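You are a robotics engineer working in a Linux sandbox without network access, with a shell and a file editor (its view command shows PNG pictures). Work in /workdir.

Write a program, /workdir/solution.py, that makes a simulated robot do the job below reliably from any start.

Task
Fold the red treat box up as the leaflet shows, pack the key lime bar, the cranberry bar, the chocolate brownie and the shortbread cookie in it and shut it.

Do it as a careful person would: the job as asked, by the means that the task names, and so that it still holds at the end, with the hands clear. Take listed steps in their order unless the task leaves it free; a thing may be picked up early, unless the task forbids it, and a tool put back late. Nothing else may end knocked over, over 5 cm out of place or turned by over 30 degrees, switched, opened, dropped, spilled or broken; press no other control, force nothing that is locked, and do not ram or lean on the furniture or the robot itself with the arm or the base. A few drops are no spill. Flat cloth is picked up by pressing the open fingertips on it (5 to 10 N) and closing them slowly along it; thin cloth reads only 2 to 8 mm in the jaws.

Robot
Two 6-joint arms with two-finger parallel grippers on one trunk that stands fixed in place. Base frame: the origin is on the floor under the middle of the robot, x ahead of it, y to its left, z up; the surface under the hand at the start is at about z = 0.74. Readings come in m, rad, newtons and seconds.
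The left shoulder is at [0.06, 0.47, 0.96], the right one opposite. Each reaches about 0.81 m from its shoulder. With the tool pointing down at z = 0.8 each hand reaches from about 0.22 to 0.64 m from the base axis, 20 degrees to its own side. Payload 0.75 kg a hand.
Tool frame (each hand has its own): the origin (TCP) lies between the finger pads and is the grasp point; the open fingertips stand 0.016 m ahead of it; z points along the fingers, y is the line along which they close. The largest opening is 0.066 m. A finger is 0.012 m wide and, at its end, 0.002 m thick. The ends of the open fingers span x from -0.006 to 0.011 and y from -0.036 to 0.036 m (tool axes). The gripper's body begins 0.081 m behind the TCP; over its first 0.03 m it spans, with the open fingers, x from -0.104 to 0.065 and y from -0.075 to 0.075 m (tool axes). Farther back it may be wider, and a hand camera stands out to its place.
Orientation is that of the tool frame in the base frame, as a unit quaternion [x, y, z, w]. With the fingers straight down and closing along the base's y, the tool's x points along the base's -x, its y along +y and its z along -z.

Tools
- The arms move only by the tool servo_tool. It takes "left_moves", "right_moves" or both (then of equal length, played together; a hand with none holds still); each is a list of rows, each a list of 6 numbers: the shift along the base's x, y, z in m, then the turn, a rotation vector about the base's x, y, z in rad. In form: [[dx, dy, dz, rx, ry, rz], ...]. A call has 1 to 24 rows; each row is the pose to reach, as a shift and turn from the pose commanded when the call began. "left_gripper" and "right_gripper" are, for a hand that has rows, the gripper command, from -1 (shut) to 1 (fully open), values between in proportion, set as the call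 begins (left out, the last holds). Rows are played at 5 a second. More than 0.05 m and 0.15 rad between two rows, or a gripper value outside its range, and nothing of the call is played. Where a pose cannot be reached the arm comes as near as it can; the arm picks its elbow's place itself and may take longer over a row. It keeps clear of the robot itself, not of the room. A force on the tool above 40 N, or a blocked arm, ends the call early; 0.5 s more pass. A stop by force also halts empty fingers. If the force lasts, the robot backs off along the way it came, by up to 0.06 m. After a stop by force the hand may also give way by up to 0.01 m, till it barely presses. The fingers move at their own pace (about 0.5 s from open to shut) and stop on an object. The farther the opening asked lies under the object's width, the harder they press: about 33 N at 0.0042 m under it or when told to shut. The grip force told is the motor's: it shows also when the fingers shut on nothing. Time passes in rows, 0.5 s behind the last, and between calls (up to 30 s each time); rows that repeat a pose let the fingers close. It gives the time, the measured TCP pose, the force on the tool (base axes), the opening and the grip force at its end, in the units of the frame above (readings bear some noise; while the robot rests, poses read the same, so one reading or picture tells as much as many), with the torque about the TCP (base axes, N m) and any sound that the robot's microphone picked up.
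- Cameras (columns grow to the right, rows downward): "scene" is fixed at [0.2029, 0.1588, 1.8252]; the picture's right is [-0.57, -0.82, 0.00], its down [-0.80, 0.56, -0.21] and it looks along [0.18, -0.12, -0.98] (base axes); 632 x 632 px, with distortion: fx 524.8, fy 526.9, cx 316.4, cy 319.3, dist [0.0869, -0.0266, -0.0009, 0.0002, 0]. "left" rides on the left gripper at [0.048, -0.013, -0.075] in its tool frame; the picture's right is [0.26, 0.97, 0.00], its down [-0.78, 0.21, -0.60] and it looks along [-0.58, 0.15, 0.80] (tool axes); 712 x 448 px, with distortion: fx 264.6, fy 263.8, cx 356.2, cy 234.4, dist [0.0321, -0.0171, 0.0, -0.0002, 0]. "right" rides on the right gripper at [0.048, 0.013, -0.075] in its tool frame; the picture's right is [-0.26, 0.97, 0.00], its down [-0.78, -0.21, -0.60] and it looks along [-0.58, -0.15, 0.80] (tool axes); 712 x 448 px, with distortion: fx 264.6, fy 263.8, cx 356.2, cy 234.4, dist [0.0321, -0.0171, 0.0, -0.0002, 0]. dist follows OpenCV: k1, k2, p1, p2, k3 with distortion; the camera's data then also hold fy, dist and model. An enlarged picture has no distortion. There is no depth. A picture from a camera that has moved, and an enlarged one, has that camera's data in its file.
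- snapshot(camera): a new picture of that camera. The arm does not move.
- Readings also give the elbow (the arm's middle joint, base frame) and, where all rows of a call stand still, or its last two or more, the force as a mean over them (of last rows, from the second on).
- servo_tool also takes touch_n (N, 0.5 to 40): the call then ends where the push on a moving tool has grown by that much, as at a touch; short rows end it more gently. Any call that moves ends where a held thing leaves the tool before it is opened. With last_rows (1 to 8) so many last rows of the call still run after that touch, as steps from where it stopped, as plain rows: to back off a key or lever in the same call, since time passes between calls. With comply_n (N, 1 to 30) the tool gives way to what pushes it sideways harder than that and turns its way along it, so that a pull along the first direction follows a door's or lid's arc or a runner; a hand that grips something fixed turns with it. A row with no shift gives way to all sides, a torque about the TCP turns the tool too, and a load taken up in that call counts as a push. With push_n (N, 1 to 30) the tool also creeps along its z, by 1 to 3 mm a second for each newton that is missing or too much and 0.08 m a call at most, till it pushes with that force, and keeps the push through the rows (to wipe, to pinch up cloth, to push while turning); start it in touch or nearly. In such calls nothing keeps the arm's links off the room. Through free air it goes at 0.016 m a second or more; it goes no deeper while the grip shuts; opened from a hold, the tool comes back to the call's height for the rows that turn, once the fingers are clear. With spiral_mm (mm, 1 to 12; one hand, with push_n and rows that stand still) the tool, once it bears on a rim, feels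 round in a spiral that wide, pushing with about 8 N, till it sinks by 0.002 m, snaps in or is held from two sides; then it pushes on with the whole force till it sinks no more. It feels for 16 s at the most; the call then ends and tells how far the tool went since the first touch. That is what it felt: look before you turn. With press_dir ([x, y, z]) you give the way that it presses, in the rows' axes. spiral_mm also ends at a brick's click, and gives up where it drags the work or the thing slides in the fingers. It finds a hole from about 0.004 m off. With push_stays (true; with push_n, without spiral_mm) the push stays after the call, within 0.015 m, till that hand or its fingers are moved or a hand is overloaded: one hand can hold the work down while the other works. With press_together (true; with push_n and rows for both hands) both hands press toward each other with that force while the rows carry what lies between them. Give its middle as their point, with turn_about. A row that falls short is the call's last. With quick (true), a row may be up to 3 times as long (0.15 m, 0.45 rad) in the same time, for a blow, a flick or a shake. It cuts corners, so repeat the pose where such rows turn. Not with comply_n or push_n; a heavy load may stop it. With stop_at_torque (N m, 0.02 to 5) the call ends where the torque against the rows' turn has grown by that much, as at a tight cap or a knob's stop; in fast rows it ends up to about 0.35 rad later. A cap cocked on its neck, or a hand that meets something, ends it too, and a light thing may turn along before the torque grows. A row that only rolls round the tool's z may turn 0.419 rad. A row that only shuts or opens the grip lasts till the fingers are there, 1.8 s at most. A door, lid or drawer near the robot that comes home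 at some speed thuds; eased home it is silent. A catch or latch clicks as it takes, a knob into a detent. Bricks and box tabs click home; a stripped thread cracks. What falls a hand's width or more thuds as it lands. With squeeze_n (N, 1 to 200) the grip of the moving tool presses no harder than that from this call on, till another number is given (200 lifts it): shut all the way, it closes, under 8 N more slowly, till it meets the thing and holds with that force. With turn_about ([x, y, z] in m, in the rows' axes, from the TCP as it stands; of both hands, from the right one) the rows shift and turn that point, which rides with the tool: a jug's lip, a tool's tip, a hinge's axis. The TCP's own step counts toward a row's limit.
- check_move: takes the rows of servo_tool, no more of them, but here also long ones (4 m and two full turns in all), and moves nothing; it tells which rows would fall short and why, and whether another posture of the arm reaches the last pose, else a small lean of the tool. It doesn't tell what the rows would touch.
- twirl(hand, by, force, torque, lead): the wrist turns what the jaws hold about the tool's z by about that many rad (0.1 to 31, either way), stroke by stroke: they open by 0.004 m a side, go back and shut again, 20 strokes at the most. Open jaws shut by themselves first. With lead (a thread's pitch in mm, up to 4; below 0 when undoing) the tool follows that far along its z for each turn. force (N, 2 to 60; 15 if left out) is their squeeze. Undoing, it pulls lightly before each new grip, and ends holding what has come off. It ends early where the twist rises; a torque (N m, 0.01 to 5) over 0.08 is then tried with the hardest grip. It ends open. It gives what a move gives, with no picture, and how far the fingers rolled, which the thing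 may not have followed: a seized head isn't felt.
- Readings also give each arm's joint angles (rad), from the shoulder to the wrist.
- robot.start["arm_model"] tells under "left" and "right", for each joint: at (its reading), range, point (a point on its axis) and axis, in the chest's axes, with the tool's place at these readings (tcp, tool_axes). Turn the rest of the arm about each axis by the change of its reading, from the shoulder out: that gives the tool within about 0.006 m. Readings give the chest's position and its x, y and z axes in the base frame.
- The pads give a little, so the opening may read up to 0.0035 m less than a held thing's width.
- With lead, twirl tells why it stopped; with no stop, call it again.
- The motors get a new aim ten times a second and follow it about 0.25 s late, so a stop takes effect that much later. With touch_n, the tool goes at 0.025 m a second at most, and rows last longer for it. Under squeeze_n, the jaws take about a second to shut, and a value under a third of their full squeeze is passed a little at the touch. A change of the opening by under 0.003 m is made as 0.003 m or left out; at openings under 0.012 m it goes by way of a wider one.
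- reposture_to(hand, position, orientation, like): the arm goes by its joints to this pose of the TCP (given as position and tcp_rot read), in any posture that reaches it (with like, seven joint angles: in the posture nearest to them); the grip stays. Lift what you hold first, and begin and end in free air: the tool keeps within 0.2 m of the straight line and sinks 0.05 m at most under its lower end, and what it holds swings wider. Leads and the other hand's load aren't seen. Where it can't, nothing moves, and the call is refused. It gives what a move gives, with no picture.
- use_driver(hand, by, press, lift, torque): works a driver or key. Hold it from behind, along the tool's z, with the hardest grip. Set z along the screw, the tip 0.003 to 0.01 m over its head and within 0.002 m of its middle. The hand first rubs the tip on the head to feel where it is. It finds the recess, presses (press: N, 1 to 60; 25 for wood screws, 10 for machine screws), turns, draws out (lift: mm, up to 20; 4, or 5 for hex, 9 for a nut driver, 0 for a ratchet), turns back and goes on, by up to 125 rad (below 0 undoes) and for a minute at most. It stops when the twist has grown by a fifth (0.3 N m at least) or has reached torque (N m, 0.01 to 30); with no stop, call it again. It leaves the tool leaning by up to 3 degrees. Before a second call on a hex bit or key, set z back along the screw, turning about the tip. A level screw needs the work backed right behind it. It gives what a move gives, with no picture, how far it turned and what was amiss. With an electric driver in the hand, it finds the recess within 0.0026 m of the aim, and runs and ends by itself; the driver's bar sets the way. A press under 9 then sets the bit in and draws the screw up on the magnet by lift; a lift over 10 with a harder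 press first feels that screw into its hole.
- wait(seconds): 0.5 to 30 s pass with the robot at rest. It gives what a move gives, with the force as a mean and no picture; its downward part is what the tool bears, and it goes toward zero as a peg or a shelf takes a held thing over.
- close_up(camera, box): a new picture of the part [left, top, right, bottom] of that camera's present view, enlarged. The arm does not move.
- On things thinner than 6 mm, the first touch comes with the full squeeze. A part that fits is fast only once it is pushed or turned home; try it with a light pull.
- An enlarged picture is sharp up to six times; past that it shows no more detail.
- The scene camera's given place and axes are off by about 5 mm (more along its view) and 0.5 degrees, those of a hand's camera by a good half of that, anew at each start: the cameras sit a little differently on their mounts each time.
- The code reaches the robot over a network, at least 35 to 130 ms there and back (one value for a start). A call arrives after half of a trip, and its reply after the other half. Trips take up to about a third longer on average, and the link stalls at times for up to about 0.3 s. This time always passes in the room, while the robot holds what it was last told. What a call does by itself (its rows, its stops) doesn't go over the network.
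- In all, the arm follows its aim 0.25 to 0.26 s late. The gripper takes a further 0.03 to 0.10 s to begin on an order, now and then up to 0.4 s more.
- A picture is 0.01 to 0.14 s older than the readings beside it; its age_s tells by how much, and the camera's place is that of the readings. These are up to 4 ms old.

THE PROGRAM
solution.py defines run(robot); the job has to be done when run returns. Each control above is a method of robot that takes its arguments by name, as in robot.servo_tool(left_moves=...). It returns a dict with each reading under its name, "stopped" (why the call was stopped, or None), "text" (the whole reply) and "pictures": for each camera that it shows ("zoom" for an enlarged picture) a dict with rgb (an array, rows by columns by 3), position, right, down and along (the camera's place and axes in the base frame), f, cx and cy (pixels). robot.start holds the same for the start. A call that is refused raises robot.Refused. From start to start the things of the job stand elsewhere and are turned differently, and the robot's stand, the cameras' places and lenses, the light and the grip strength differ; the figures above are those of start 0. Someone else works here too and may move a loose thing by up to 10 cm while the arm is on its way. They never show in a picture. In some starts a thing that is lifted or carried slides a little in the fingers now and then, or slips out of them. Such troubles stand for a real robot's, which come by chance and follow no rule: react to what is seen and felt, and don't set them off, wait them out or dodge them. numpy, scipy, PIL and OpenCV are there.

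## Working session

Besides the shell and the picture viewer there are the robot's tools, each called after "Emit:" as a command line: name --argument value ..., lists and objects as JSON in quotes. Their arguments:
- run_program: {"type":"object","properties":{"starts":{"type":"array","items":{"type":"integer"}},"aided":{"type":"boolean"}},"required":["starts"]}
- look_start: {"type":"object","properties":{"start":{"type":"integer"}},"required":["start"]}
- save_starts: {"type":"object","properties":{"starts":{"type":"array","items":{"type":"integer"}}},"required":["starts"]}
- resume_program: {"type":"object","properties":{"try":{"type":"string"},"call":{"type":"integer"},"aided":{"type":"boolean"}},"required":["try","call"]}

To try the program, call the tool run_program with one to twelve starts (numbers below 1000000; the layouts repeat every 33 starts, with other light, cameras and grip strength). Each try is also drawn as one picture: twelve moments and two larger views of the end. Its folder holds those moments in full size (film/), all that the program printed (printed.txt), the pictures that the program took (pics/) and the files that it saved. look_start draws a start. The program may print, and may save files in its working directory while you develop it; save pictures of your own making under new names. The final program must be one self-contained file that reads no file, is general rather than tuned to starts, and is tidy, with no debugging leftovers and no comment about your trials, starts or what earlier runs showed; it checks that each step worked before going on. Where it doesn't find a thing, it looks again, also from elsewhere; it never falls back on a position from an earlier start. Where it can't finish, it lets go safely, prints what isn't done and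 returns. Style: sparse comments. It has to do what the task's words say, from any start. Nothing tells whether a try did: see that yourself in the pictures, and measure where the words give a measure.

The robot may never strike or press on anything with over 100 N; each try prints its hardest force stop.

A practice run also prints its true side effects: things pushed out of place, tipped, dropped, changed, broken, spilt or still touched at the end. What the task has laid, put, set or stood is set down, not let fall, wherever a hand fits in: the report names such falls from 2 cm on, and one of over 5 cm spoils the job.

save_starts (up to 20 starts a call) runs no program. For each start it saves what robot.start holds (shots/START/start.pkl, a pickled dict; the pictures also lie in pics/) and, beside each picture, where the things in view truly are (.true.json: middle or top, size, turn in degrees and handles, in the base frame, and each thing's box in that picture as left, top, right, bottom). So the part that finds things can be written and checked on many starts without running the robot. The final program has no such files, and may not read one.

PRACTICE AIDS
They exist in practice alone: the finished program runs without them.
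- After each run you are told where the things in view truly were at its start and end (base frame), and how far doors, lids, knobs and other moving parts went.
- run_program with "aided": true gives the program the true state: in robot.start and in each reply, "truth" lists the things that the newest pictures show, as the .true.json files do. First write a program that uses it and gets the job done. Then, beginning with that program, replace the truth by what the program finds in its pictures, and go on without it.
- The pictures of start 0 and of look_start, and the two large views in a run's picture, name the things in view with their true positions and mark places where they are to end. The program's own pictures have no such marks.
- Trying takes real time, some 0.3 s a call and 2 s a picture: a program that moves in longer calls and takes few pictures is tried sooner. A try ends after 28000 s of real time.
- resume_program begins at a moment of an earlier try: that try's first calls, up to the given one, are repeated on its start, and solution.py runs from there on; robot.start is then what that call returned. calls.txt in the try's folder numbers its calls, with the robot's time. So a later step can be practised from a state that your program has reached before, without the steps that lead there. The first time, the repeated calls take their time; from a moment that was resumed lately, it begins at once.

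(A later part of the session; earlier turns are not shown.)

```bash
cd /workdir && cat lib/d_fold.py
```

```text
# ---------------------------------------------------------------- folding

# How a flap is folded: by which hand and with its camera on which side; where along the crease (mm) and with what
# slant it is prised and laid over; where the other hand pins the box; the angle to go to, and the one that stays.
Flap = namedtuple("Flap", "hand camera prise_at prise_lean span fold_at fold_lean pin_at over stays")
FLAPS = {"far side": Flap("left", (0, -1), -64, (0, 8), 0.059, -30, (15, 35), 50, 150, 90),
         "near side": Flap("left", (0, -1), -10, (0, 8), 0.059, -25, (-15, 42), 50, 153, 90),
         "far wing": Flap("right", (0, 1), 235, (0, -12), 0.057, 240, (15, -32), 152, 155, 90),
         "near wing": Flap("right", (0, 1), 235, (0, -8), 0.057, 240, (-15, -42), 152, 160, 90),
         "flap": Flap("right", (1, 0), 0, (0, 0), 0.057, 0, (0, -25), 145, 116, 66)}
PRISED = 11


class Crease:
    """A crease of a panel that lies on the table, at one place along it."""

    def __init__(self, box, name, along, width=None):
        _, way, distance, outline = PANELS[name]
        self.name, self.out, self.width = name, box.R @ way, width or (outline @ way[:2]).max() - distance
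        self.torque = 1.4 * np.ptp(outline @ abs(cross(way, UP))[:2])
        self.origin = box.p + self.out * distance + box.R @ abs(cross(way, UP)) * along / 1000 + UP * CARD

    def at(self, out, up):
        return self.origin + self.out * out + UP * up

    def turn(self, degrees):
        return rot(cross(self.out, UP) * np.radians(degrees))


def bulge(axes, outward, way, rise):
    """How far the finger on the outward side stands out that way from its tip, up to this height over it."""
    back, sense = np.linspace(0, 0.05, 26)[:, None], np.sign(axes[:, 1] @ outward)
    corners = np.vstack([([x, y * sense, 0] + back * [wider, thicker * sense, -1]) @ axes.T
                         for x, wider in ((-0.0045, -0.39), (0.0045, 0.21))
                         for y, thicker in ((0, 0.07), (0.002, 0.41))])
    return (corners[corners[:, 2] < rise] @ way).max()


def on_inner_wall(front, top, inner, down):
    """Box y and z (mm) of the inner wall's face, this far down from its crease, and the way into that face."""
    a, b, c = np.cumsum([front, top, inner])
    return (np.array([-81.5 - 48.1 * cos(a) - 6.8 * cos(b) - down * cos(c) - 2 * sin(c),
                      1.5 + 48.1 * sin(a) + 6.8 * sin(b) + down * sin(c) - 2 * cos(c)]), np.array([sin(c), cos(c)]))


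class Folding(Bench):
    """The moves that fold the box. Creases spring back, so each is bent well past the angle that is to stay."""

    def drag_box(self):
        """Slides the box to its place under both hands' fingertips."""
        box = self.box
        spots = {"left": touching(box.at(0, -25 if box.angles["front"] else -105, 2),
                                  self.tool(-15, 25 if box.angles["front"] else 15, (0, -1))),
                 "right": touching(box.at(0, 150, 2), self.tool(-15, -25, (0, 1)))}
        if box.angles["back"]:
            del spots["right"]
        for hand, pose in spots.items():
            self.approach(hand, pose, 0, 0.07)
        self.press(9, **spots)
        turn, rows = rotvec(PLACE.R @ box.R.T), {}
        count = 2 + int((np.linalg.norm(PLACE.p - box.p) + 0.15 * np.linalg.norm(turn)) / 0.007)
        for hand, pose in spots.items():
            points = [box.p + (PLACE.p - box.p) * part + rot(turn * part) @ (pose.p - box.p)
                      for part in np.linspace(0, 1, count + 1)]
            way = unit(points[-1] - points[0] + UP * 1e-5)
            # The joints' friction lightens a hand that is drawn in, and weighs down one that reaches out.
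            weight = 10 - 3.5 * way @ unit((pose.p - self.body[hand].shoulder) * [1, 1, 0])
            rows[hand] = [Pose(p, pose.R, way * 4.5 - UP * weight) for p in points[1:]]
        self.body.move(**rows)
        self.box = PLACE.folded(box.angles)
        self.lift(*spots)

    def pin(self, hand, y, lean=40):
        """Pins the box to the table with shut fingers."""
        pose = touching(self.box.at(0, y, 1.5), self.tool(0, INWARD[hand] * lean, (0, -INWARD[hand])))
        self.approach(hand, pose, 0, 0.07)
        self.press(22, **{hand: pose})

    def pin_front(self, force):
        """Pins the box by the inner edge of the front wall's top, which also presses that level."""
        pose = Pose(self.box.at(0, -72.5, 51), self.tool(0, 45, (1, 0)))
        self.approach("left", pose, 0)
        self.press(force, left=pose)
        return pose

    def prise(self, hand, crease, axes, span, tilt, squeeze):
        """Gives a flat flap a first set: one fingertip pins the card behind the crease, the other squeezes the
        flap's edge, and the hand tilts about the first. Tells whether the edge came along."""
        arm = self.body[hand]

        def astride(inner, degrees, opening, force=(0, 0, 0)):
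            turn = crease.turn(degrees)
            return Pose(inner + turn @ crease.out * opening / 2, turn @ axes, force)

        start = astride(crease.at(crease.width - span, -0.0005), -2.5, span + 0.007)
        self.approach(hand, start, span + 0.007)
        self.press(21, **{hand: start})
        self.body.grip(hand, span - 0.014, 12, 4)
        inner = arm.actual().p - crease.out * arm.opening / 2
        inner[2] = TABLE + 0.002
        force = -crease.out * 3 - UP * 22
        self.body.move(**{hand: [(astride(inner, a, arm.opening - 0.002, force), 0.006) for a in (-1, 0.5, 2)]})
        # The joints' friction takes a part of the weight, and only a firmly pinned card bears a firm squeeze.
        force -= UP * np.clip(29 - arm.felt[2], 0, 12)
        self.body.move(**{hand: [arm.goal().pressing(force)]})
        self.body.grip(hand, span - 0.018, squeeze, 3)
        opening = arm.opening
        self.body.move(**{hand: [(astride(inner, a, opening - 0.002, force), 0.006)
                                 for a in np.linspace(2, tilt, 4)[1:]]})
        self.body.wait(2)
        held = arm.opening > span - 0.016
        self.body.move(**{hand: [(astride(inner, a, opening - 0.001, -UP * 18), 0.008)
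                                 for a in (tilt, tilt * 0.7, tilt * 0.4)]})
        self.body.open(hand, span + 0.007)
        self.lift(hand)
        return held

    def hook(self, hand, crease, axes, gap, push=3):
        """Sets one open finger under a raised flap's edge. Gives the hand's pose for each angle of the flap."""
        upright = np.degrees(np.arctan2(-axes[2, 2], -axes[:, 2] @ crease.out))
        outer = axes[:, 1] * np.sign(axes[:, 1] @ crease.out) * 0.033

        def pose(angle, pull=0, squeeze=0, depth=0.009):
            radial, onward = crease.turn(angle) @ crease.out, crease.turn(angle) @ UP
            edge = crease.at(0, -CARD / 2) + radial * crease.width - onward * CARD / 2
            tip = edge - crease.turn(max(angle, upright)) @ crease.out * depth
            return touching(tip - outer, axes, onward * pull - radial * squeeze)

        start = pose(gap).shifted(crease.out * 0.011)
        self.approach(hand, start, 0.066, 0.07)
        self.body.move(**{hand: [start.shifted(UP * 0.015), (start, 0.005), (pose(gap, 0, push), 0.004)]})
        return pose

    def overfold(self, hand, crease, axes, angle):
        """Lays a prised flap over to this angle, keeps it there till the crease has set, and lets it back."""
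        arm, pose = self.body[hand], self.hook(hand, crease, axes, PRISED)
        force = pull = crease.torque / (crease.width - 0.005)
        self.body.move(**{hand: [(pose(a, pull * min(a / 40, 1), np.interp(a, [40, 80], [4, 0])), 0.008)
                                 for a in np.linspace(18, angle - 6, 18)]})
        while force < 19:
            lag = (pose(angle).p - arm.actual().p) @ crease.turn(angle) @ UP + 0.0015
            if lag < 0.001:
                break
            force += min(lag * 700, 4)
            self.body.move(**{hand: [pose(angle - 3, force)]})
        self.body.wait(7)
        self.body.move(**{hand: [(pose(a, pull * max(a - 95, 0) / 70), 0.012)
                                 for a in np.linspace(angle, angle / 2, 8)[1:]]})
        self.lift(hand)

    def fold_ear(self, hand, side, end, now, angle):
        """Comes down astride an ear and sweeps it in, pushing low down so that its side wall stays upright."""
        axes, opening = self.tool(0, -end * 40, (0, end)), 0.044
        outward = self.box.way(side, 0)

        def spot(degrees):
            return self.box.at(side * (87 - 42 * sin(degrees)), end * (78 + 42 * cos(degrees)), 14)

        def pose(degrees, push=0):
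            onward = self.box.way(-side * cos(degrees), -end * sin(degrees))
            tip = spot(degrees) - onward * (bulge(axes, outward, onward, 0.031) + CARD / 2)
            return Pose(tip - outward * opening / 2, axes, onward * push)

        starts = (Pose(spot(a), axes) for a in np.arange(now - 5, 25, 6))
        start = next((s for s in starts if self.body[hand].solve(s.shifted(outward * 0.003)) is not None), pose(30))
        self.approach(hand, start, opening, 0.07)
        first = np.clip(now, -10, 40)
        sweep = np.linspace(first, angle, 2 + int((angle - first) / 12))
        self.body.move(**{hand: [start.shifted(UP * 0.035), (start, 0.01), *[(pose(a, 1.5), 0.009) for a in sweep]]})
        self.body.wait(6)
        self.body.move(**{hand: [(pose(a), 0.012) for a in np.linspace(angle, 55, 8)[1:]]})
        self.lift(hand)

    def square_sides(self):
        """Nudges each side wall in till its ears rest on the floor; raised ears would prop the front wall's top."""
        def pose(side, x, push=0):
            return Pose(self.box.at(side * (x - 22), -15, 38), self.tool(0, 35, (0, -1)), self.box.way(-side * push, 0))

        for side in SIDES:
            self.approach("left", pose(side, 113), 0.044, 0.04)
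            self.body.move(left=[pose(side, 113), (pose(side, 88, 4), 0.005)])
            self.body.wait(2)
            self.body.move(left=[(pose(side, 108), 0.007), pose(side, 108).shifted(UP * 0.04)])

    def astride_front(self, spot, finger, lean, opening=66, force=(0, 0)):
        """The left hand's pose with its outer (-1) or its inner (1) fingertip at this box y and z."""
        y, z = np.array(spot) - finger * opening / 2 * np.array([cos(lean), sin(lean)])
        return Pose(self.box.at(0, y, z), self.tool(0, lean, (1, 0)), self.box.way(0, *force))

    def raise_front(self):
        """Swings the front wall up against the ears."""
        pose = self.hook("left", Crease(self.box, "front", 0, 0.0998), self.tool(0, 38, (1, 0)), 5, 6)
        self.body.move(left=[(pose(a, np.interp(a, [0, 20, 90], [0, 2.5, 3]), np.interp(a, [9, 20, 50], [5, 2, 0]),
                                   np.interp(a, [10, 40], [0.009, 0.014])), 0.012) for a in np.linspace(9, 94, 18)])
        self.body.wait(3)
        self.body.move(left=[(pose(a), 0.02) for a in np.linspace(85, 35, 6)])
        self.lift("left")

    def crease_top(self):
        """Bends the front wall's top strip down over the ears. The fingertip draws the inner wall taut as it pushes;
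        otherwise the inner wall's crease would give instead."""
        def pushing(front, top, down, push):
            spot, into = on_inner_wall(front, top, 14, down)
            return self.astride_front(spot, -1, 30, force=into * push), 0.008

        start = self.astride_front((-175, 50), -1, 30)
        self.approach("left", start, 0.066)
        self.body.move(left=[start, *[pushing(front, 4, 30, 1.5) for front in (45, 58, 70)],
                             pushing(82, 8, 25, 2), pushing(82, 8, 10, 2), pushing(84, 8, 12, 3)])
        self.body.move(left=[pushing(91, *step) for step in ((12, 14, 6), (32, 17, 8), (52, 20, 9))])
        self.body.move(left=[pushing(91, top, down, 9) for top, down in ((72, 23), (88, 25), (100, 26))])
        self.body.wait(5)
        self.body.move(left=[pushing(front, top, 26, 0) for front, top in ((88, 80), (75, 62), (55, 48), (45, 40))])
        self.lift("left", height=0.04)

    def roll_front(self):
        """One finger rolls the inner wall down over the ears while the other backs the front wall, till they pinch."""
        def pushing(front, top, inner, down, push):
            spot, into = on_inner_wall(front, top, inner, down)
            return self.astride_front(spot, 1, 5, force=into * push)

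        if self.box.angles["inner"] < 45:
            opening, way = 66, [pushing(*step) for step in (
                (42, 50, 5, 28, 0), (65, 62, 5, 30, 2), (85, 70, 8, 32, 4), (91, 90, 10, 34, 6), (91, 94, 25, 37, 6),
                (91, 94, 38, 39, 6))]
        else:
            # An inner wall that has been rolled before lies on the ears till the front wall is upright.
            opening, way = 45, [self.astride_front((y, z), -1, lean, 45, (push, 0)) for y, z, lean, push in (
                (-135, 22, 45, 0), (-108, 30, 45, 1), (-96, 38, 42, 2), (-83, 41, 40, 3), (-83, 32, 22, 3),
                (-83, 17, 5, 3))]
        self.approach("left", way[0], opening / 1000, 0.04)
        self.body.move(left=[way[0], *[(pose, 0.008) for pose in way[1:]]])
        self.box.angles |= {"front": 51, "top": 55, "inner": 65}
        for inner in (38, 50, 62):
            spot, into = on_inner_wall(90, 94, inner, 39)
            opening = spot[0] + 83
            pose = self.astride_front(spot, 1, 5, opening, (0, into[1] * 5))
            self.body.move({"left": opening / 1000}, left=[(pose, 0.006)])
        rows = self.body.trace("left", [(self.astride_front((-83, 13), -1, 5, 9), 0.002)])
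        self.body.play({"left": rows}, {"left": 0}, squeeze_n=200)
        self.body.wait(2)

    def seat_tabs(self):
        """Rocks the pinching hand, so that its inner finger draws the inner wall down till the tabs click."""
        for lean in (0, -5, -10, -14, 0, 12, 20, 10, 0, -6, -12, -17, 5, 22, 5, -8, -18):
            self.body.move(left=[(self.astride_front((-83, 13), -1, lean, 9, (0, -4)), 0.002)])
            if self.body.clicks >= 2 and lean < -10:
                break
        self.body.move(left=[self.body["left"].goal().pressing((0, 0, 0))])
        self.body.open("left", 0.066)
        self.lift("left", height=0.09)

    def lift_lid(self):
        """Takes the lid by a wing and lifts it, so that the back wall's crease sets."""
        def pose(degrees, pull=0):
            spot = self.box.at(76, 81.5 + 135 * cos(degrees) - 22 * sin(degrees),
                               135 * sin(degrees) + 22 * cos(degrees))
            return Pose(spot, self.tool(-5, np.interp(degrees, [0, 60], [-18, -2]), (0, -1)),
                        self.box.way(0, -sin(degrees), cos(degrees)) * pull)

        self.approach("right", pose(0), 0.03, 0.06)
        self.body.move(right=[(pose(0), 0.012)])
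        self.body.grip("right", 0, 10)
        self.body.move(right=[(pose(a, 2), 0.012) for a in np.linspace(5, 58, 11)])
        self.body.wait(3)
        self.body.move(right=[(pose(a), 0.015) for a in np.linspace(52, 32, 5)])
        self.body.open("right", 0.03)
        self.lift("right", height=0.09)
        self.rest("right")

    def behind_lid(self, back, lid, push=0, forward=0, out=None):
        """The pose of the right fingertips on the lid's outside, this far out from its crease (mm)."""
        both, out = back + lid, out or np.interp(back, [60, 85], [135, 100])
        spot = self.box.at(0, 81.5 + 48 * cos(back) + out * cos(both) + 2 * sin(both),
                           1.5 + 48 * sin(back) + out * sin(both) - 2 * cos(both))
        into, axes = self.box.way(0, -sin(both), cos(both)), self.tool(0, -52, (0, 1))
        return Pose(spot - into * 0.0045 * abs(axes[:, 0] @ into), axes, into * push + self.box.way(0, -forward))

    def push_back_up(self, angle, lid=0, push=1.5, out=None):
        """Pushes the back wall up to this angle from behind the lid."""
        now = min(self.box.angles["back"], 50)
        start = self.behind_lid(now - 10, lid, out=out)
        self.approach("right", start.shifted(self.box.way(0, 0.05)), 0, 0.06)
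        self.body.move(right=[start.shifted(self.box.way(0, 0.05)), start, *[
            (self.behind_lid(a, lid + 5, push, 0, out), 0.018) for a in np.linspace(now - 3, angle, 11)]])

    def raise_back(self):
        self.push_back_up(93)
        self.body.wait(5)
        self.body.move(right=[*[(self.behind_lid(a, 0), 0.025) for a in np.linspace(85, 40, 6)],
                              self.behind_lid(40, 0).shifted(self.box.way(0, 0.06))])

    def on_flap(self, gape, flap, push=0, close=0, lean=None):
        """The left hand's pose astride the lid's front corner, one fingertip on the flap and one on the lid, with
        the lid this far from shut; push is toward the hinge."""
        along, shut = np.array([cos(gape), -sin(gape)]), np.array([-sin(gape), -cos(gape)])
        spot = [81, 49.5] - along * (153.2 + 19 * cos(flap) + 2 * sin(flap)) + shut * (19 * sin(flap) - 2 * cos(flap))
        return self.astride_front(spot, -1, lean or 40 - gape, 32, along * push + shut * close)

    def behind_back(self, gap=0, up=0):
        """The pose of the right fingertips behind the upright back wall (mm)."""
        return Pose(self.box.at(0, 84.5 + gap, 41 + up), self.tool(0, -52, (0, 1)))

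    def swing_lid(self):
        """Brings the lid forward while the left hand pins the front wall; that hand then takes it by its corner."""
        pin, lid = self.pin_front(14), self.box.angles["lid"]
        if lid < 15:
            self.push_back_up(91)
            way = [self.behind_lid(91, a, 2.5, 1) for a in (18, 30, 42, 54)]
        else:
            # A lid that has been bent before would give first, and its wings would jam on the back ears.
            self.push_back_up(91, lid, 4, 12)
            way = [self.behind_lid(91, 54, push, 1, out) for push, out in ((4.5, 25), (3.5, 50), (2.5, 100))]
        self.body.move(right=[(pose, 0.014) for pose in way])
        self.body.move(left=[pin, pin.shifted(self.box.way(0, -0.04, 0.035))])
        first = self.on_flap(37, 65, lean=45)
        self.body.move({"left": 0.032}, left=[
            first.shifted(self.box.way(0, -0.045, 0.025)), first.shifted(self.box.way(0, -0.006, 0.012)),
            (first, 0.005), (self.on_flap(33, 70, 1, 1.2, 45), 0.005)])
        self.body.move(right=[self.behind_lid(88, 35), self.behind_back(23, 50), self.behind_back(15),
                              (self.behind_back(3), 0.004)])

    def catch_lid(self, gape):
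        """Takes a lid that stands ajar by its corner, with the right hand behind the back wall."""
        first = self.on_flap(gape + 1, 80)
        self.approach("right", self.behind_back(25), 0, 0.06)
        self.body.move(right=[self.behind_back(25), (self.behind_back(3), 0.004)])
        self.approach("left", first.shifted(self.box.way(0, -0.008)), 0.032, 0.04)
        self.body.move(left=[first.shifted(self.box.way(0, -0.008, 0.012)), (first, 0.005)])

    def tuck_flap(self, widest):
        """One hand backs the box while the other bends the flap in and lowers it behind the front wall."""
        for force in (8, 11, 14):
            self.body.move(left=[(self.on_flap(widest, 70, 1, 1.2), 0.005)])
            steps = np.repeat([(31, 80, 0.5), (28, 92, 0.75), (24, 102, 1), (20, 106, 1), (16, 106, 1), (13, 106, 1),
                               (10, 106, 1), (10, 106, 1), (10, 100, 0.5), (9, 96, 0), (9, 92, 0)], 2, 0)
            steps = np.minimum(steps * [1, 1, force], [widest, 180, force])
            self.body.move(left=[(self.on_flap(gape, flap, push, 0.8), 0.1) for gape, flap, push in steps],
                           right=[(self.behind_back().pressing(self.box.way(0, -push * cos(gape))), 0.1)
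                                  for gape, _, push in steps])
            # A flap that has stayed outside the front wall keeps the hand back.
            if force == 14 or (self.body["left"].goal().p - self.body["left"].actual().p) @ self.box.way(0, 1) < 0.005:
                break
            self.body.move(left=[(self.on_flap(gape, 65, 0, 0.8), 0.008) for gape in np.linspace(12, widest, 3)])
        self.body.move(left=[(self.astride_front((y, 71), 1, lean, 32, (0, -1.5)), 0.008)
                             for y, lean in ((-47, 25), (-50, 0))])
        self.press_lid()
        self.body.move(right=[self.behind_back(30, 10)])
        self.lift("left")
        self.body.move(right=[self.behind_back(80, 80)])

    def press_lid(self):
        """Presses the lid flush: one fingertip is on it, and the other lands on the front wall."""
        for force in (3, 6, 9, 13):
            self.body.move(left=[(self.astride_front((-77, 51), -1, 0, 32, (0, -force)), 0.005)])
            if self.box.local(self.body["left"].actual().p)[2] < 52.5:
                break
        self.body.wait(5)
```

```bash
cd /workdir && cat lib/e_pack.py lib/dev.py; cat exp/full.py
```

```text
# ---------------------------------------------------------------- handling the treats

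BITE, SQUEEZE = 0.0045, 4
# The room that the hands need around the box while they fold it (mm).
ROOM = [(s * x, y) for x, y in ((60, -230), (170, -140), (170, 290), (60, 370)) for s in (1, -1)]
LOOKOUTS = [(0.26, 0.4, 0.98), (0.42, 0.31, 0.95), (0.3, 0.2, 1.0), (0.44, 0.22, 0.98)]


def heading(v):
    return np.arctan2(v[1], v[0])


def depth_in(hull, point):
    return cv2.pointPolygonTest(hull, (float(point[0]), float(point[1])), True)


class Packing(Bench):
    """Finding, moving and packing the treats."""

    def nearer_hand(self, p):
        return "left" if p[1] > -0.03 else "right"

    def search(self, names):
        """Finds these treats, from one lookout after another."""
        best, views = dict.fromkeys(names, (0.12, None)), []
        first = self.nearer_hand(self.treats[names[0]].p) if names[0] in self.treats else "left"
        for pair in (LOOKOUTS[:2], LOOKOUTS[2:]):
            for hand in (first, OTHER[first]):
                for spot in pair:
                    if min(score for score, _ in best.values()) < 0.4:
                        p = np.array(spot) * [1, INWARD[hand], 1]
                        self.approach(hand, Pose(p, leaning(self.body[hand], p, 0)), 0.066, 0)
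                        views.append(self.view(hand))
                        for name in names:
                            treat, score = find_treat(views[-1], name, self.box)
                            best[name] = max(best[name], (score, treat), key=lambda pair: pair[0])
                self.rest(hand)
        for name, (score, treat) in best.items():
            if treat is None:
                treat, score = find_treat(self.view("scene"), name, self.box)
                if score < 0.12:
                    raise Trouble(f"the {name} was not found")
            self.treats[name] = treat
        for view in views:
            self.chart(view)

    def grasp(self, treat, turn, lean, cant):
        """The pose that takes the treat across, turned and slanted along it and across it (degrees)."""
        along, across = rot(UP * (treat.yaw + np.radians(turn))).T[:2]
        R = frame(along * np.tan(np.radians(lean)) + across * np.tan(np.radians(cant)) - UP, across)
        height = BITE + 0.02 * abs(sin(cant)) - 0.002 * abs(sin(lean))
        return touching(treat.p + UP * height + R[:, 2] * [0.005, 0.005, 0], R)

    def path(self, treat, goal):
        """The places that a treat is carried through: low, but clear of the other treats and of the box."""
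        points = np.linspace(treat.p, goal, 4 + int(np.linalg.norm(goal - treat.p) / 0.025))
        cloud = np.vstack([self.box.cloud(), *[[*corner, TABLE + TALL + 0.006] for other in self.treats.values()
                                               if other is not treat for corner in other.outline()]])
        gaps = np.linalg.norm(points[:, None, :2] - cloud[:, :2], axis=2)
        points[:, 2] = np.maximum((cloud[:, 2] + 0.014 - np.maximum(gaps - 0.055, 0) * 1.5).max(1), TABLE + 0.026)
        return np.vstack([points, goal])

    def route(self, treat, grasp, path, turn):
        """The hand's poses along the path, turning the treat by this much on the way."""
        turns = [rot(UP * turn * part) for part in np.append(np.linspace(0, 1, len(path) - 1), 1)]
        return [Pose(p + R @ (grasp.p - treat.p), R @ grasp.R) for p, R in zip(path, turns)]

    def plan(self, hand, treat, goal, way, leans, cants=(0,)):
        """The best way to take the treat and bring it to the goal with its length along way: the grasp's angles and
        the turn. None if there is none."""
        arm, path, options = self.body[hand], self.path(treat, goal), []
        cloud = self.box.cloud()
        walls = np.vstack([cloud[cloud[:, 2] > TABLE + 0.01, :2], arm.shoulder[:2]])
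        others = [other.outline().astype(np.float32) for other in self.treats.values() if other is not treat]
        margin = unit((treat.p - arm.shoulder) * [1, 1, 0]) * 0.01
        step = 30 if treat.round else 90 if treat.length == treat.width else 180
        for angles in product(range(0, 360, step), leans, cants):
            pose = self.grasp(treat, *angles)
            q = arm.solve(pose)
            fingers = [pose.p + pose.R @ [x, side * y, z] for x in (-0.008, 0.007) for side in (1, -1)
                       for y, z in ((0.033, 0), (0.041, -0.016))]
            gap = min([-depth_in(outline, finger) for outline in others for finger in fingers], default=1)
            if (q is None or gap < 0.003 or q[1] > arm.range[1, 1] - 0.08 or self.intrusion(hand, q)
                    or (pose.p + HAND @ pose.R.T)[:, 2].min() < TABLE + 0.03
                    or any(arm.solve(pose.shifted(by)) is None for by in (UP * 0.08, margin))):
                continue
            gap = min(gap, *[np.linalg.norm(walls - finger[:2], axis=1).min() for finger in fingers])
            blind = sum(np.linalg.norm(old.p - pose.p) < 0.015 and np.linalg.norm(rotvec(old.R.T @ pose.R)) < 0.7
                        for old in self.blind)
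            short = (heading(way) - treat.yaw - np.radians(angles[0]) + np.pi) % (2 * np.pi) - np.pi
            for turn in (short, short - np.copysign(2 * np.pi, short)):
                poses = [pose.shifted(UP * 0.08), pose, *self.route(treat, pose, path, turn)]
                # What stands at the back of the table leans away.
                corners = np.vstack([pose.p + HAND @ pose.R.T for pose in poses])
                corners[:, 0] = np.maximum(corners[:, 0] - 0.5 * (corners[:, 2] - TABLE), 0.36)
                risk = max(0.02 - self.margins(corners).min(), 0) + max(0.012 - gap, 0) * 5
                effort = abs(angles[1]) / 10 + abs(angles[2]) / 4 + abs(turn) * 0.3 + blind * 3
                options.append((effort + risk * 100, angles, turn, poses))
        for _, angles, turn, poses in sorted(options, key=lambda option: option[0]):
            try:
                rows = self.body.trace(hand, poses[1:], (arm.solve(poses[0]), np.zeros(3)))
            except Trouble:
                continue
            awkward = any(self.intrusion(hand, q) or abs(q[4]) < 0.15 for q, _ in rows)
            if rows[-1][0][1] < arm.range[1, 1] - 0.13 and not awkward:
                return angles, turn
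        return None

    def mind_neighbours(self, view, treat):
        """Makes sure that no other treat has come to lie next to this one."""
        for name in sorted(set(TREATS) - self.packed - {treat.name}):
            seen, score = find_treat(view, name, self.box, treat.p, 0.08)
            known = [other.p for other in self.treats.values()]
            if score > 0.3 and np.linalg.norm(np.array(known) - seen.p, axis=1).min() > 0.025:
                self.treats[name] = seen
                raise Trouble(f"the {name} has been moved")

    def move_treat(self, hand, name, goal, way, angles, turn):
        """Takes a treat as planned, once a close look shows it there, and sets it down at the goal."""
        arm, treat = self.body[hand], self.treats[name]
        grasp = self.grasp(treat, *angles)
        self.approach(hand, grasp, 0.066, 0.08)
        period = np.pi / 2 if treat.length == treat.width else np.pi
        for slack, height in ((0.03, 0.024), (0.008, 0)):
            view = self.view(hand)
            seen, score = find_treat(view, name, self.box, treat.p, z=treat.p[2])
            if score < 0.15:
                # Glare may hide it as well, so another grasp is preferred if it is found here again.
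                self.blind.append(grasp)
                del self.treats[name]
                raise Trouble(f"the {name} is no longer there")
            twist = 0 if treat.round else (seen.yaw - treat.yaw + period / 2) % period - period / 2
            moved = np.linalg.norm(seen.p - treat.p) > slack or abs(twist) > slack * 20
            seen.yaw, turn = treat.yaw + twist, turn - twist
            treat = self.treats[name] = seen
            if moved:
                raise Trouble(f"the {name} has been moved")
            if height:
                self.mind_neighbours(view, treat)
            grasp = self.grasp(treat, *angles)
            self.body.move(**{hand: [(grasp.shifted(UP * 0.024), 0.02), (grasp.shifted(UP * height), 0.006)]})
        poses = self.route(treat, grasp, self.path(treat, goal), turn)
        rows = self.body.trace(hand, [(poses[0], 0.012), *poses[1:-1], (poses[-1].shifted(UP * 0.012), 0.015),
                                      (poses[-1], 0.004)])
        self.body.grip(hand, 0, SQUEEZE, 12)
        del self.treats[name]
        try:
            if not treat.width - 0.012 < arm.opening < treat.width + 0.007:
                raise Trouble(f"the {name} is not in the fingers")
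            self.body.play({hand: rows}, holding=True)
        except Trouble:
            self.put_back(hand, [grasp, *poses[:-1]])
            raise
        self.treats[name] = Treat(name, goal, heading(way))
        self.body.open(hand, treat.width + 0.009)
        self.body.move(**{hand: [(poses[-1].shifted(UP * 0.024), 0.008),
                                 *[pose.shifted(UP * 0.02) for pose in poses[-2::-1] if pose.p[2] > TABLE + 0.045]]})

    def put_back(self, hand, poses):
        """After a mishap: takes what may still be in the fingers back along its way, and raises the hand."""
        arm = self.body[hand]
        self.body.grip(hand, 0, SQUEEZE, 8)
        if arm.opening > 0.025:
            reached = np.argmin([np.linalg.norm(pose.p - arm.actual().p) for pose in poses])
            self.body.move(**{hand: [*poses[reached:0:-1], (poses[0], 0.005)]})
        self.body.open(hand, 0.064)
        here = arm.actual()
        self.body.move(**{hand: [here.shifted(UP * np.clip(TABLE + 0.09 - here.p[2], 0.03, 0.08))]})

    def room(self):
        """The part of the table that the box and the hands will need."""
        between = Box((self.box.p + PLACE.p) / 2, rot(rotvec(PLACE.R @ self.box.R.T) / 2) @ self.box.R, self.box.angles)
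        points = np.vstack([[PLACE.at(*corner) for corner in ROOM], *self.box.slabs(), *between.slabs()])
        return cv2.convexHull(points[:, :2].astype(np.float32))

    def free_spot(self, hand, name, room):
        """A place on the table within the hand's easy reach, clear of the room and of the other treats."""
        spots = np.array([(x, y, TABLE) for x in MAP_X[::2] if 0.32 < x < 0.6 for y in MAP_Y[::2]])
        spots = spots[abs(np.linalg.norm((spots - self.body[hand].shoulder)[:, :2], axis=1) - 0.41) < 0.14]
        clear = np.min([self.margins(spots) - 0.04, self.edge - 0.1 - spots[:, 1],
                        [-depth_in(room, p) - 0.036 for p in spots],
                        *[np.linalg.norm(spots - other.p, axis=1) - 0.08
                          for other in self.treats.values() if other.name != name]], 0)
        return spots[np.argmax(np.minimum(clear, 0.012) - 0.03 * np.linalg.norm(spots - self.treats[name].p, axis=1))]

    def park(self, name, room):
        """Moves a treat to a free place from where it is easily taken."""
        if name not in self.treats:
            self.search([name])
        treat = self.treats[name]
        hand = self.nearer_hand(treat.p)
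        goal = self.free_spot(hand, name, room)
        way = goal - self.body[hand].shoulder
        plan = self.plan(hand, treat, goal, way, (0, 10, 20, 30, 40, 45), (0, 8, -8, 14, -14))
        if plan is None:
            self.draw_nearer(hand, self.treats.pop(name), goal)
        else:
            self.move_treat(hand, name, goal, way, *plan)

    def draw_nearer(self, hand, treat, goal):
        """Draws a treat that the fingers cannot take where it lies into the open, under a light fingertip."""
        arm, card = self.body[hand], self.box.cloud()[:, :2]

        def reach(p):
            return np.linalg.norm((p - arm.shoulder)[:2])

        def drawbacks(by):
            end, way = treat.p + by, np.linspace(treat.p + by / 4, treat.p + by, 6)[:, :2]
            gaps = np.array([np.linalg.norm(way - other.p[:2], axis=1).min() for other in self.treats.values()])
            faults = [reach(end) - 0.55, end[1] - self.edge + 0.1, 0.04 - self.margins(end),
                      0.04 - np.linalg.norm(way[:, None] - card, axis=2).min(), *(0.15 - 2 * gaps)]
            return np.linalg.norm(end - goal) + 5 * np.maximum(faults, 0).sum()

        inward = min((np.array([cos(a), sin(a), 0]) * length
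                      for a in range(0, 360, 15) for length in (0.05, 0.08, 0.11)), key=drawbacks)
        for slant in product((0, 15, 30, 40), (0, 90 * INWARD[hand])):
            start, end = (touching(p + UP * TALL, leaning(arm, p, np.interp(reach(p), [0.56, 0.72], [8, 48]), *slant))
                          for p in (treat.p + unit(inward) * 0.008, treat.p + inward))
            q = arm.solve(start)
            if q is not None and not self.intrusion(hand, q):
                break
        else:
            raise Trouble(f"the {treat.name} cannot be reached")
        self.approach(hand, start, 0, 0.025)
        self.press(3, **{hand: start})
        self.body.move(**{hand: [(end.pressing(unit(inward) - UP * 3), 0.006)]})
        self.lift(hand)

    def stow(self, name):
        """Puts a treat in its place in the box; one that lies awkwardly is first brought nearer."""
        if name not in self.treats:
            self.search([name])
        treat = self.treats[name]
        hand = self.nearer_hand(treat.p)
        goal, way = self.box.at(*TREATS[name][3], CARD * 1000), self.box.way(0, INWARD[hand])
        plan = self.plan(hand, treat, goal, way, (0, 8, 15, 22))
        if plan is None:
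            corners = np.vstack(self.box.slabs())[:, :2].astype(np.float32)
            self.park(name, cv2.convexHull(np.vstack([corners + [[0, 0.03]], corners]).astype(np.float32)))
        else:
            self.move_treat(hand, name, goal, way, *plan)
            self.packed.add(name)

    def look_inside(self):
        """Sees from above whether the packed treats lie in the box, and forgets those that do not."""
        unseen = set(self.packed)
        for y, lean in ((-45, 12), (-20, 5), (-70, 28)):
            if unseen:
                self.approach("left", Pose(self.box.at(0, y, 130), self.tool(0, lean, (0, -1))), 0.066, 0)
                view = self.view("left")
            for name in sorted(unseen):
                treat, score = find_treat(view, name, self.box, self.box.p, 0.075, TABLE + CARD)
                if score > 0.1 and np.all(abs(self.box.local(treat.p)[:2]) < [70, 62]):
                    self.treats[name] = treat
                    unseen.remove(name)
        for name in unseen:
            self.packed.remove(name)
            del self.treats[name]
        self.rest("left")


# ---- dev only
import pickle, sys, os, time, traceback
np.set_printoptions(precision=4, suppress=True, linewidth=200)
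LOG = []; VIEWS = []; J = []
TRUE = {'near side':'right side','far side':'left side','near front ear':'right front ear','far front ear':'left front ear','near back ear':'right back ear','far back ear':'left back ear','front':'front wall','top':'wall top','inner':'inner wall','back':'back wall','lid':'lid','flap':'lid flap','near wing':'right lid wing','far wing':'left lid wing'}
def sh(n): return ''.join(w[0] for w in n.split()) if ' ' in n else n
def out(*a):
    with open('dev.txt', 'a') as f: _print(*a, file=f)
_print = print
def print(*a): _print(*a); out('   !!', *a)
class Spy:
    def __init__(s, robot):
        s.robot = robot; s.start = robot.start; s.Refused = robot.Refused; s.n = 0; s.off = np.zeros(3); s.dyaw = 0; s.truth = {}; s.clock = robot.start.get('clock', 0); s.note(robot.start)
    def note(s, r):
        s.clock = r.get('clock', s.clock)
        for t in r.get('truth') or []: s.truth[t['name']] = dict(t, n=s.n)
    def __getattr__(s, name):
        def call(**kw):
            try: r = getattr(s.robot, name)(**kw)
            except s.Refused as e: out('   refused', name, str(e)[:150]); raise
            s.n += 1; s.note(r)
            if r.get('heard') or r.get('stopped'): out(f'   c{s.n} t{s.clock:.0f}', r.get('heard') or '', r.get('stopped') or '')
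            LOG.append((name, kw, {k: v for k, v in r.items() if k != 'pictures'})); return r
        return call
def save(): pickle.dump(LOG, open('log.pkl', 'wb')); pickle.dump(VIEWS, open('views.pkl', 'wb'))
def pack_(v):
    if isinstance(v, Box): return ('Box', v.p, v.R, dict(v.angles))
    if isinstance(v, Treat): return ('Treat', v.name, v.p, v.yaw)
    return v
def checkpoint(j, name):
    spy = j.body.robot
    pickle.dump(dict(box=pack_(j.box), treats=[pack_(t) for t in j.treats.values()], arms={h: a.__dict__ for h, a in j.body.arms.items()}, n=spy.n, off=spy.off, dyaw=spy.dyaw, clicks=j.body.clicks, table=j.table, extra={k: v for k, v in j.__dict__.items() if k not in ('body', 'box', 'treats', 'views', 'table', 'blind')}), open(f'ck_{name}.pkl', 'wb')); out(f'[ck {name}: call {spy.n}]')
def restore(robot, run, name):
    d = pickle.load(open(f'/workdir/runs/{run}/ck_{name}.pkl', 'rb')); spy = Spy(robot); spy.n, spy.off, spy.dyaw = d['n'], d['off'], d['dyaw']
    j = Job.__new__(Job); j.packed = set(); j.blind = []; j.__dict__.update(d.get('extra', {})); j.box = Box(*d['box'][1:]); j.treats = {t[1]: Treat(*t[1:]) for t in d['treats']}; j.views = []; j.table = d['table']
    j.body = b = Body.__new__(Body); b.robot = spy; b.arms = {}; b.reply = robot.start; b.clicks = d['clicks']
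    for h, v in d['arms'].items(): a = b.arms[h] = Arm.__new__(Arm); a.__dict__.update(v)
    J[:] = [j]; j.views = [j.view(h) for h in HANDS]; return j
def ang(j, n, age=2):
    spy = j.body.robot; t = spy.truth.get('red treat box ' + TRUE[n]); return t['now'] if t and t['n'] > spy.n - age else np.nan
def tr(j, age=2):
    spy = j.body.robot; o = ' '.join(f"{sh(n)}={ang(j,n,age):.0f}" for n in TRUE if abs(ang(j,n,age)) > 1.5); t = spy.truth.get('red treat box')
    if t and t['n'] > spy.n - age:
        e = j.box.local(np.array(t['centre']) + spy.off); o += f" err({e[0]:.0f},{e[1]:.0f},{(t['yaw'] + spy.dyaw - np.degrees(j.box.yaw) + 180) % 360 - 180:.1f})" + (f" tilt{t['tilt']}" if t['tilt'] else '')
    return o
def loc(j, h, f=0): a = j.body[h].actual(); return j.box.local(a.p + f*a.R[:,1]*j.body[h].opening/2).round(0)
def zm(j, x=0, y=0, size=0.33, z=0):
    sc = J[1] if len(J) > 1 else J.append(View(j.body.look('scene'))) or J[1]
    P = j.box.at(x, y, z); c = sc.project(P); w = sc.picture['f'] * size / 2 / np.linalg.norm(P - sc.p)
    return j.view('scene', np.clip([c[0]-w, c[1]-w, c[0]+w, c[1]+w], 0, 631))
def say(j, tag, h, look=True):
    a = j.body[h]
    if look: zm(j, 0, 40, 0.45, 30)
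    out('    ', tag, f'w{a.opening*1000:.1f}', loc(j,h), 'e', ((a.actual().p-a.goal().p)@j.box.R*1000).round(0), 'F', (a.felt@j.box.R).round(0), tr(j, 1))
def hook_(cls, name, after):
    f = getattr(cls, name)
    def g(s, *a, **k):
        r = f(s, *a, **k)
        try: after(s, r, *a, **k)
        except RuntimeError: raise
        except Exception as e: out('hook error', name, repr(e))
        return r
    setattr(cls, name, g)
_take = Body.take
def take(b, reply): b.reply = reply; _take(b, reply)
Body.take = take
def stamp(j): return f'c{j.body.robot.n} t{j.body.robot.clock:.0f}'
def _view(j, v, camera, part=None):
    spy = j.body.robot; VIEWS.append(dict(n=spy.n, camera=camera, p=v.p.copy(), R=v.R.copy(), lens={k: x for k, x in v.picture.items() if k != 'rgb'}, box=pack_(j.box), who=sys._getframe(2).f_code.co_name, truth={k: t for k, t in spy.truth.items() if t['n'] >= spy.n}, off=spy.off))
def _locate(j, r, *a):
    spy = j.body.robot; t = spy.truth.get('red treat box')
    if t and not spy.off.any(): spy.off = j.box.p - t['centre']; spy.dyaw = np.degrees(j.box.yaw) - t['yaw']; out('  offset', spy.off)
    d = PLACE.local(j.box.p); out('  ', stamp(j), f'box({d[0]:.0f},{d[1]:.0f},{np.degrees(j.box.yaw)-180:.1f}) mm{mismatch(j.views, j.box):.3f} [{j.box.angles["near side"]:.0f},{j.box.angles["far side"]:.0f}]', tr(j))
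    if t and t['n'] > spy.n - 2 and np.linalg.norm((np.array(t['centre']) + spy.off - j.box.p)[:2]) > 0.02: raise RuntimeError('box mislocated')
hook_(Bench, 'view', _view); hook_(Bench, 'locate', _locate)
hook_(Bench, 'survey', lambda j, r: out(stamp(j), 'survey', j.box.p, np.degrees(j.box.yaw).round(1)))
hook_(Bench, 'calibrate', lambda j, r, h: out(stamp(j), 'calibrate', h, r, CAL[0].round(1), np.degrees(j.body[h].offsets).round(1), (j.body[h].shift * 1000).round(0)))
CAL = [np.zeros(0)]; hook_(Arm, 'calibrate', lambda a, r, s: CAL.__setitem__(0, r))
_gauge = gauge
def gauge(views, box, name, low, high):
    r = _gauge(views, box, name, low, high); out('    gauge', sh(name), r); return r
_seam = gauge_ear
def gauge_ear(views, box, name):
    r = _seam(views, box, name); out('    seam', sh(name), r[0], f'{r[1]:.2f}'); return r
_find = find_treat
def find_treat(view, name, box, *a, **k):
    t, s = _find(view, name, box, *a, **k); spy = J[0].body.robot; T = spy.truth.get(name); per = 90 if 'brow' in name else 180
    e = f" err{((t.p - T['centre'] - spy.off)[:2] * 1000).round(0)} {0 if t.round else (np.degrees(t.yaw) - T['yaw'] + per/2) % per - per/2:.0f}" if T and T['n'] >= spy.n else ''
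    if s > 0.1 or e or a: out(f'    c{spy.n} see', name[:3], f'{s:.2f}', t.p[:2].round(3), e)
    return t, s
hook_(Folding, 'prise', lambda j, r, h, c, *a: out('    prise', c.name, r, ' '.join(f"{l[2][h + '_gripper_width'] * 1000:.0f}/{l[2][h + '_grip_force']:.0f}/{l[2][h + '_force'][2]:.0f}" for l in LOG[-9:-2] if l[0] in ('servo_tool', 'wait'))))
hook_(Packing, 'plan', lambda j, r, h, t, goal, *a: out('    plan', h, t.name[:3], t.p[:2].round(3), '->', goal[:2].round(3), r and (r[0], round(np.degrees(r[1])))))
hook_(Body, 'grip', lambda b, r, h, o, f, *a: f < 8 and out(f'    c{b.robot.n} grip w{b[h].opening*1000:.1f} g{b.reply[h + "_grip_force"]}'))
_attempt = Bench.attempt; NCK = [0]
def attempt(j, what, *a, **k):
    checkpoint(j, str(j.body.robot.n)); out(stamp(j), what.upper()); _attempt(j, what, *a, **k)
Bench.attempt = attempt
_stand = Bench.stand_back
STAGES = ('get_ready', 'fold_sides', 'fold_ears', 'fold_front', 'fold_lid', 'fold_back', 'pack', 'shut')
def stages(j, first='get_ready', last='shut'):
    try:
        for s in STAGES[STAGES.index(first):STAGES.index(last) + 1]:
            if s != first: checkpoint(j, s)
            getattr(j, s)()
        _print('DONE', last, stamp(j))
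    except Trouble as e: print('STOPPED', s, e); j.stand_back()
    except Exception: out(traceback.format_exc()); _print(traceback.format_exc()[-100:])
    finally: save()
def fresh(robot):
    j = Job(Spy(robot)); J[:] = [j]; return j
def peek(j, h, tag, *names):
    a = j.body[h]; j.view(h); g = j.body.reply[h + '_grip_force']
    if any(np.isnan(ang(j, n, 1)) for n in names): zm(j, 0, 40, 0.45, 30)
    t = j.body.robot.truth.get('red treat box'); e = j.box.local(np.array(t['centre']) + j.body.robot.off)
    out('  ', tag, f'w{a.opening*1000:.1f} g{g}', loc(j,h,-1), loc(j,h,1), 'e', ((a.actual().p-a.goal().p)@j.box.R*1000).round(0), 'F', (a.felt@j.box.R).round(0), ' '.join(f'{sh(n)}={ang(j,n,2):.1f}' for n in names), f"box({e[0]:.0f},{e[1]:.0f},{(t['yaw'] + j.body.robot.dyaw - np.degrees(j.box.yaw) + 180) % 360 - 180:.1f})")
WATCH = []
def watch(method, *names):
    cls = Folding if hasattr(Folding, method) else Packing; f = getattr(cls, method)
    def g(s, *a, **k):
        WATCH.append((method, names))
        try: return f(s, *a, **k)
        finally: WATCH.pop()
    setattr(cls, method, g)
def _watched(b, r, *a, **k):
    if not WATCH or not WATCH[-1][1]: return
    j = J[0]; hands = [h for h in HANDS if a and isinstance(a[0], dict) and h in a[0]] or WATCHED[:1]
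    if not hands or sys._getframe(2).f_code.co_name == 'open': return
    WATCHED[:] = hands; method, names = WATCH[-1]; peek(j, hands[0], f'c{b.robot.n} {method[:9]} {hands[0][0]}', *names)
WATCHED = []; hook_(Body, 'play', _watched); hook_(Body, 'wait', _watched)
def run(robot): stages(fresh(robot))
```

```bash
cd /workdir && ls runs | tail -12; ls runs/062_start23 | head; ls runs/062_start23/pics | head -20; ls runs/062_start23/pics | wc -l; cat runs/062_start23/pics/010_left.json | head -c 1500; echo; sed -n '1,6p;660,730p' runs/062_start23/calls.txt | cut -c1-170; cat tools/lib.py
```

```text
061_start47
061_start50
062_start20
062_start21
062_start22
062_start23
062_start24
062_start25
062_start26
062_start27
062_start28
062_start29
calls.txt
film
film.png
pics
printed.txt
solution.py
000_left.json
000_left.png
000_right.json
000_right.png
000_scene.json
000_scene.png
001_scene.json
001_scene.png
002_zoom.json
002_zoom.png
007_scene.json
007_scene.png
008_zoom.json
008_zoom.png
010_left.json
010_left.png
013_left.json
013_left.png
017_left.json
017_left.png
254
{"position": [0.3358, 0.1586, 1.0306], "right": [0.5246, 0.8513, -0.0065], "down": [0.6831, -0.4163, 0.6], "along": [0.5082, -0.3192, -0.8], "f": 264.6, "cx": 356.2, "cy": 234.4, "fy": 263.8, "dist": [0.0321, -0.0171, 0.0, -0.0002, 0], "model": "radial", "age_s": 0.032}
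1 0.1 s snapshot
2 0.2 s close_up
3 2.8 s reposture_to
4 4.2 s servo_tool
5 6.1 s reposture_to
6 6.2 s snapshot
660 1213.4 s servo_tool
661 1218.8 s servo_tool
662 1221.0 s reposture_to
663 1222.2 s servo_tool
664 1222.3 s snapshot
665 1222.4 s snapshot
666 1224.5 s reposture_to
667 1224.5 s snapshot
668 1226.2 s reposture_to
669 1227.4 s servo_tool
670 1229.8 s reposture_to
671 1231.8 s servo_tool
672 1233.0 s servo_tool
673 1235.1 s reposture_to
674 1238.9 s servo_tool
675 1241.1 s servo_tool
676 1242.7 s servo_tool
677 1245.5 s servo_tool
678 1248.1 s servo_tool
679 1250.5 s servo_tool
680 1255.5 s servo_tool
681 1257.0 s servo_tool
682 1258.2 s servo_tool
683 1259.9 s servo_tool
684 1260.6 s servo_tool
685 1261.4 s servo_tool
686 1262.2 s servo_tool
687 1267.8 s wait
688 1268.6 s servo_tool
689 1270.7 s servo_tool
690 1271.8 s servo_tool
691 1274.0 s reposture_to
692 1275.0 s servo_tool
693 1277.2 s reposture_to
694 1278.8 s servo_tool
695 1278.9 s snapshot
696 1279.0 s snapshot
697 1281.6 s servo_tool
698 1284.0 s reposture_to
699 1286.0 s servo_tool
700 1287.2 s servo_tool
701 1289.2 s reposture_to
702 1293.0 s servo_tool
703 1295.2 s servo_tool
704 1297.0 s servo_tool
705 1299.8 s servo_tool
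706 1302.4 s servo_tool
707 1304.8 s servo_tool
708 1309.8 s servo_tool
709 1311.6 s servo_tool
710 1313.2 s servo_tool
711 1318.7 s wait
712 1319.5 s servo_tool
713 1321.1 s servo_tool
714 1322.3 s servo_tool
715 1324.5 s reposture_to
716 1325.5 s servo_tool
717 1327.7 s reposture_to
718 1329.3 s servo_tool
719 1329.3 s snapshot
720 1329.5 s snapshot
721 1332.0 s servo_tool
722 1334.0 s reposture_to
723 1335.8 s servo_tool
724 1338.2 s servo_tool
725 1340.0 s servo_tool
726 1342.0 s reposture_to
727 1343.2 s servo_tool
728 1343.2 s snapshot
729 1343.4 s snapshot
730 1345.9 s servo_tool
import sys,pickle,numpy as np,cv2,glob,json,os
from PIL import Image
G={}; exec(compile(''.join(open(f'/workdir/lib/{n}.py').read() for n in ('a_core','b_see','b_treat','c_bench','d_fold','e_pack','f_job')),'solution.py','exec'),G); globals().update({k:v for k,v in G.items() if not k.startswith('__')})
np.set_printoptions(precision=4,suppress=True,linewidth=200)
TRUE = {'near side':'right side','far side':'left side','near front ear':'right front ear','far front ear':'left front ear','near back ear':'right back ear','far back ear':'left back ear','front':'front wall','top':'wall top','inner':'inner wall','back':'back wall','lid':'lid','flap':'lid flap','near wing':'right lid wing','far wing':'left lid wing'}
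def load(run):
    """list of (record, View) for a run's pictures"""
    R=pickle.load(open(f'/workdir/runs/{run}/views.pkl','rb')); files=sorted(f for f in glob.glob(f'/workdir/runs/{run}/pics/*.png') if '/000_' not in f)
    files=files[len(files)-len(R):] if len(files)>len(R) else files
    for r,f in zip(R,files): r['file']=f
    return R
def view_of(r):
    v=View(dict(r['lens'],rgb=np.array(Image.open(r['file']).convert('RGB')))); v.p,v.R=r['p'],r['R']; return v
def box_of(r): return Box(*r['box'][1:])
def true_angles(*rs):
    return {n:r['truth']['red treat box '+t]['now'] for r in rs for n,t in TRUE.items() if 'red treat box '+t in r['truth']}
def draw(v,box=None,k=1,col=(0,255,255),crop=None):
    im=cv2.resize(v.picture['rgb'][...,::-1],None,fx=k,fy=k,interpolation=cv2.INTER_CUBIC).copy()
    if box is not None:
        for s in box.slabs():
            px=v.project(s[:len(s)//2])
            if abs(px).max()<2000: cv2.polylines(im,[np.round(((px+0.5)*k-0.5)*16).astype(np.int32)],True,col,1,cv2.LINE_AA,4)
    if crop is not None:
        px=v.project(crop); c=px.mean(0); w=max(np.ptp(px,axis=0))/2+6; im=cv2.resize(cv2.getRectSubPix(im,(int(2*w*k),int(2*w*k)),tuple(map(float,c*k))),(380,380),interpolation=cv2.INTER_AREA)
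    return im
def sheet(T,cols,out='/workdir/view/m.png'):
    T=list(T)
    while len(T)%cols: T.append(T[0]*0)
    cv2.imwrite(out,np.vstack([np.hstack(T[i:i+cols]) for i in range(0,len(T),cols)]))
```

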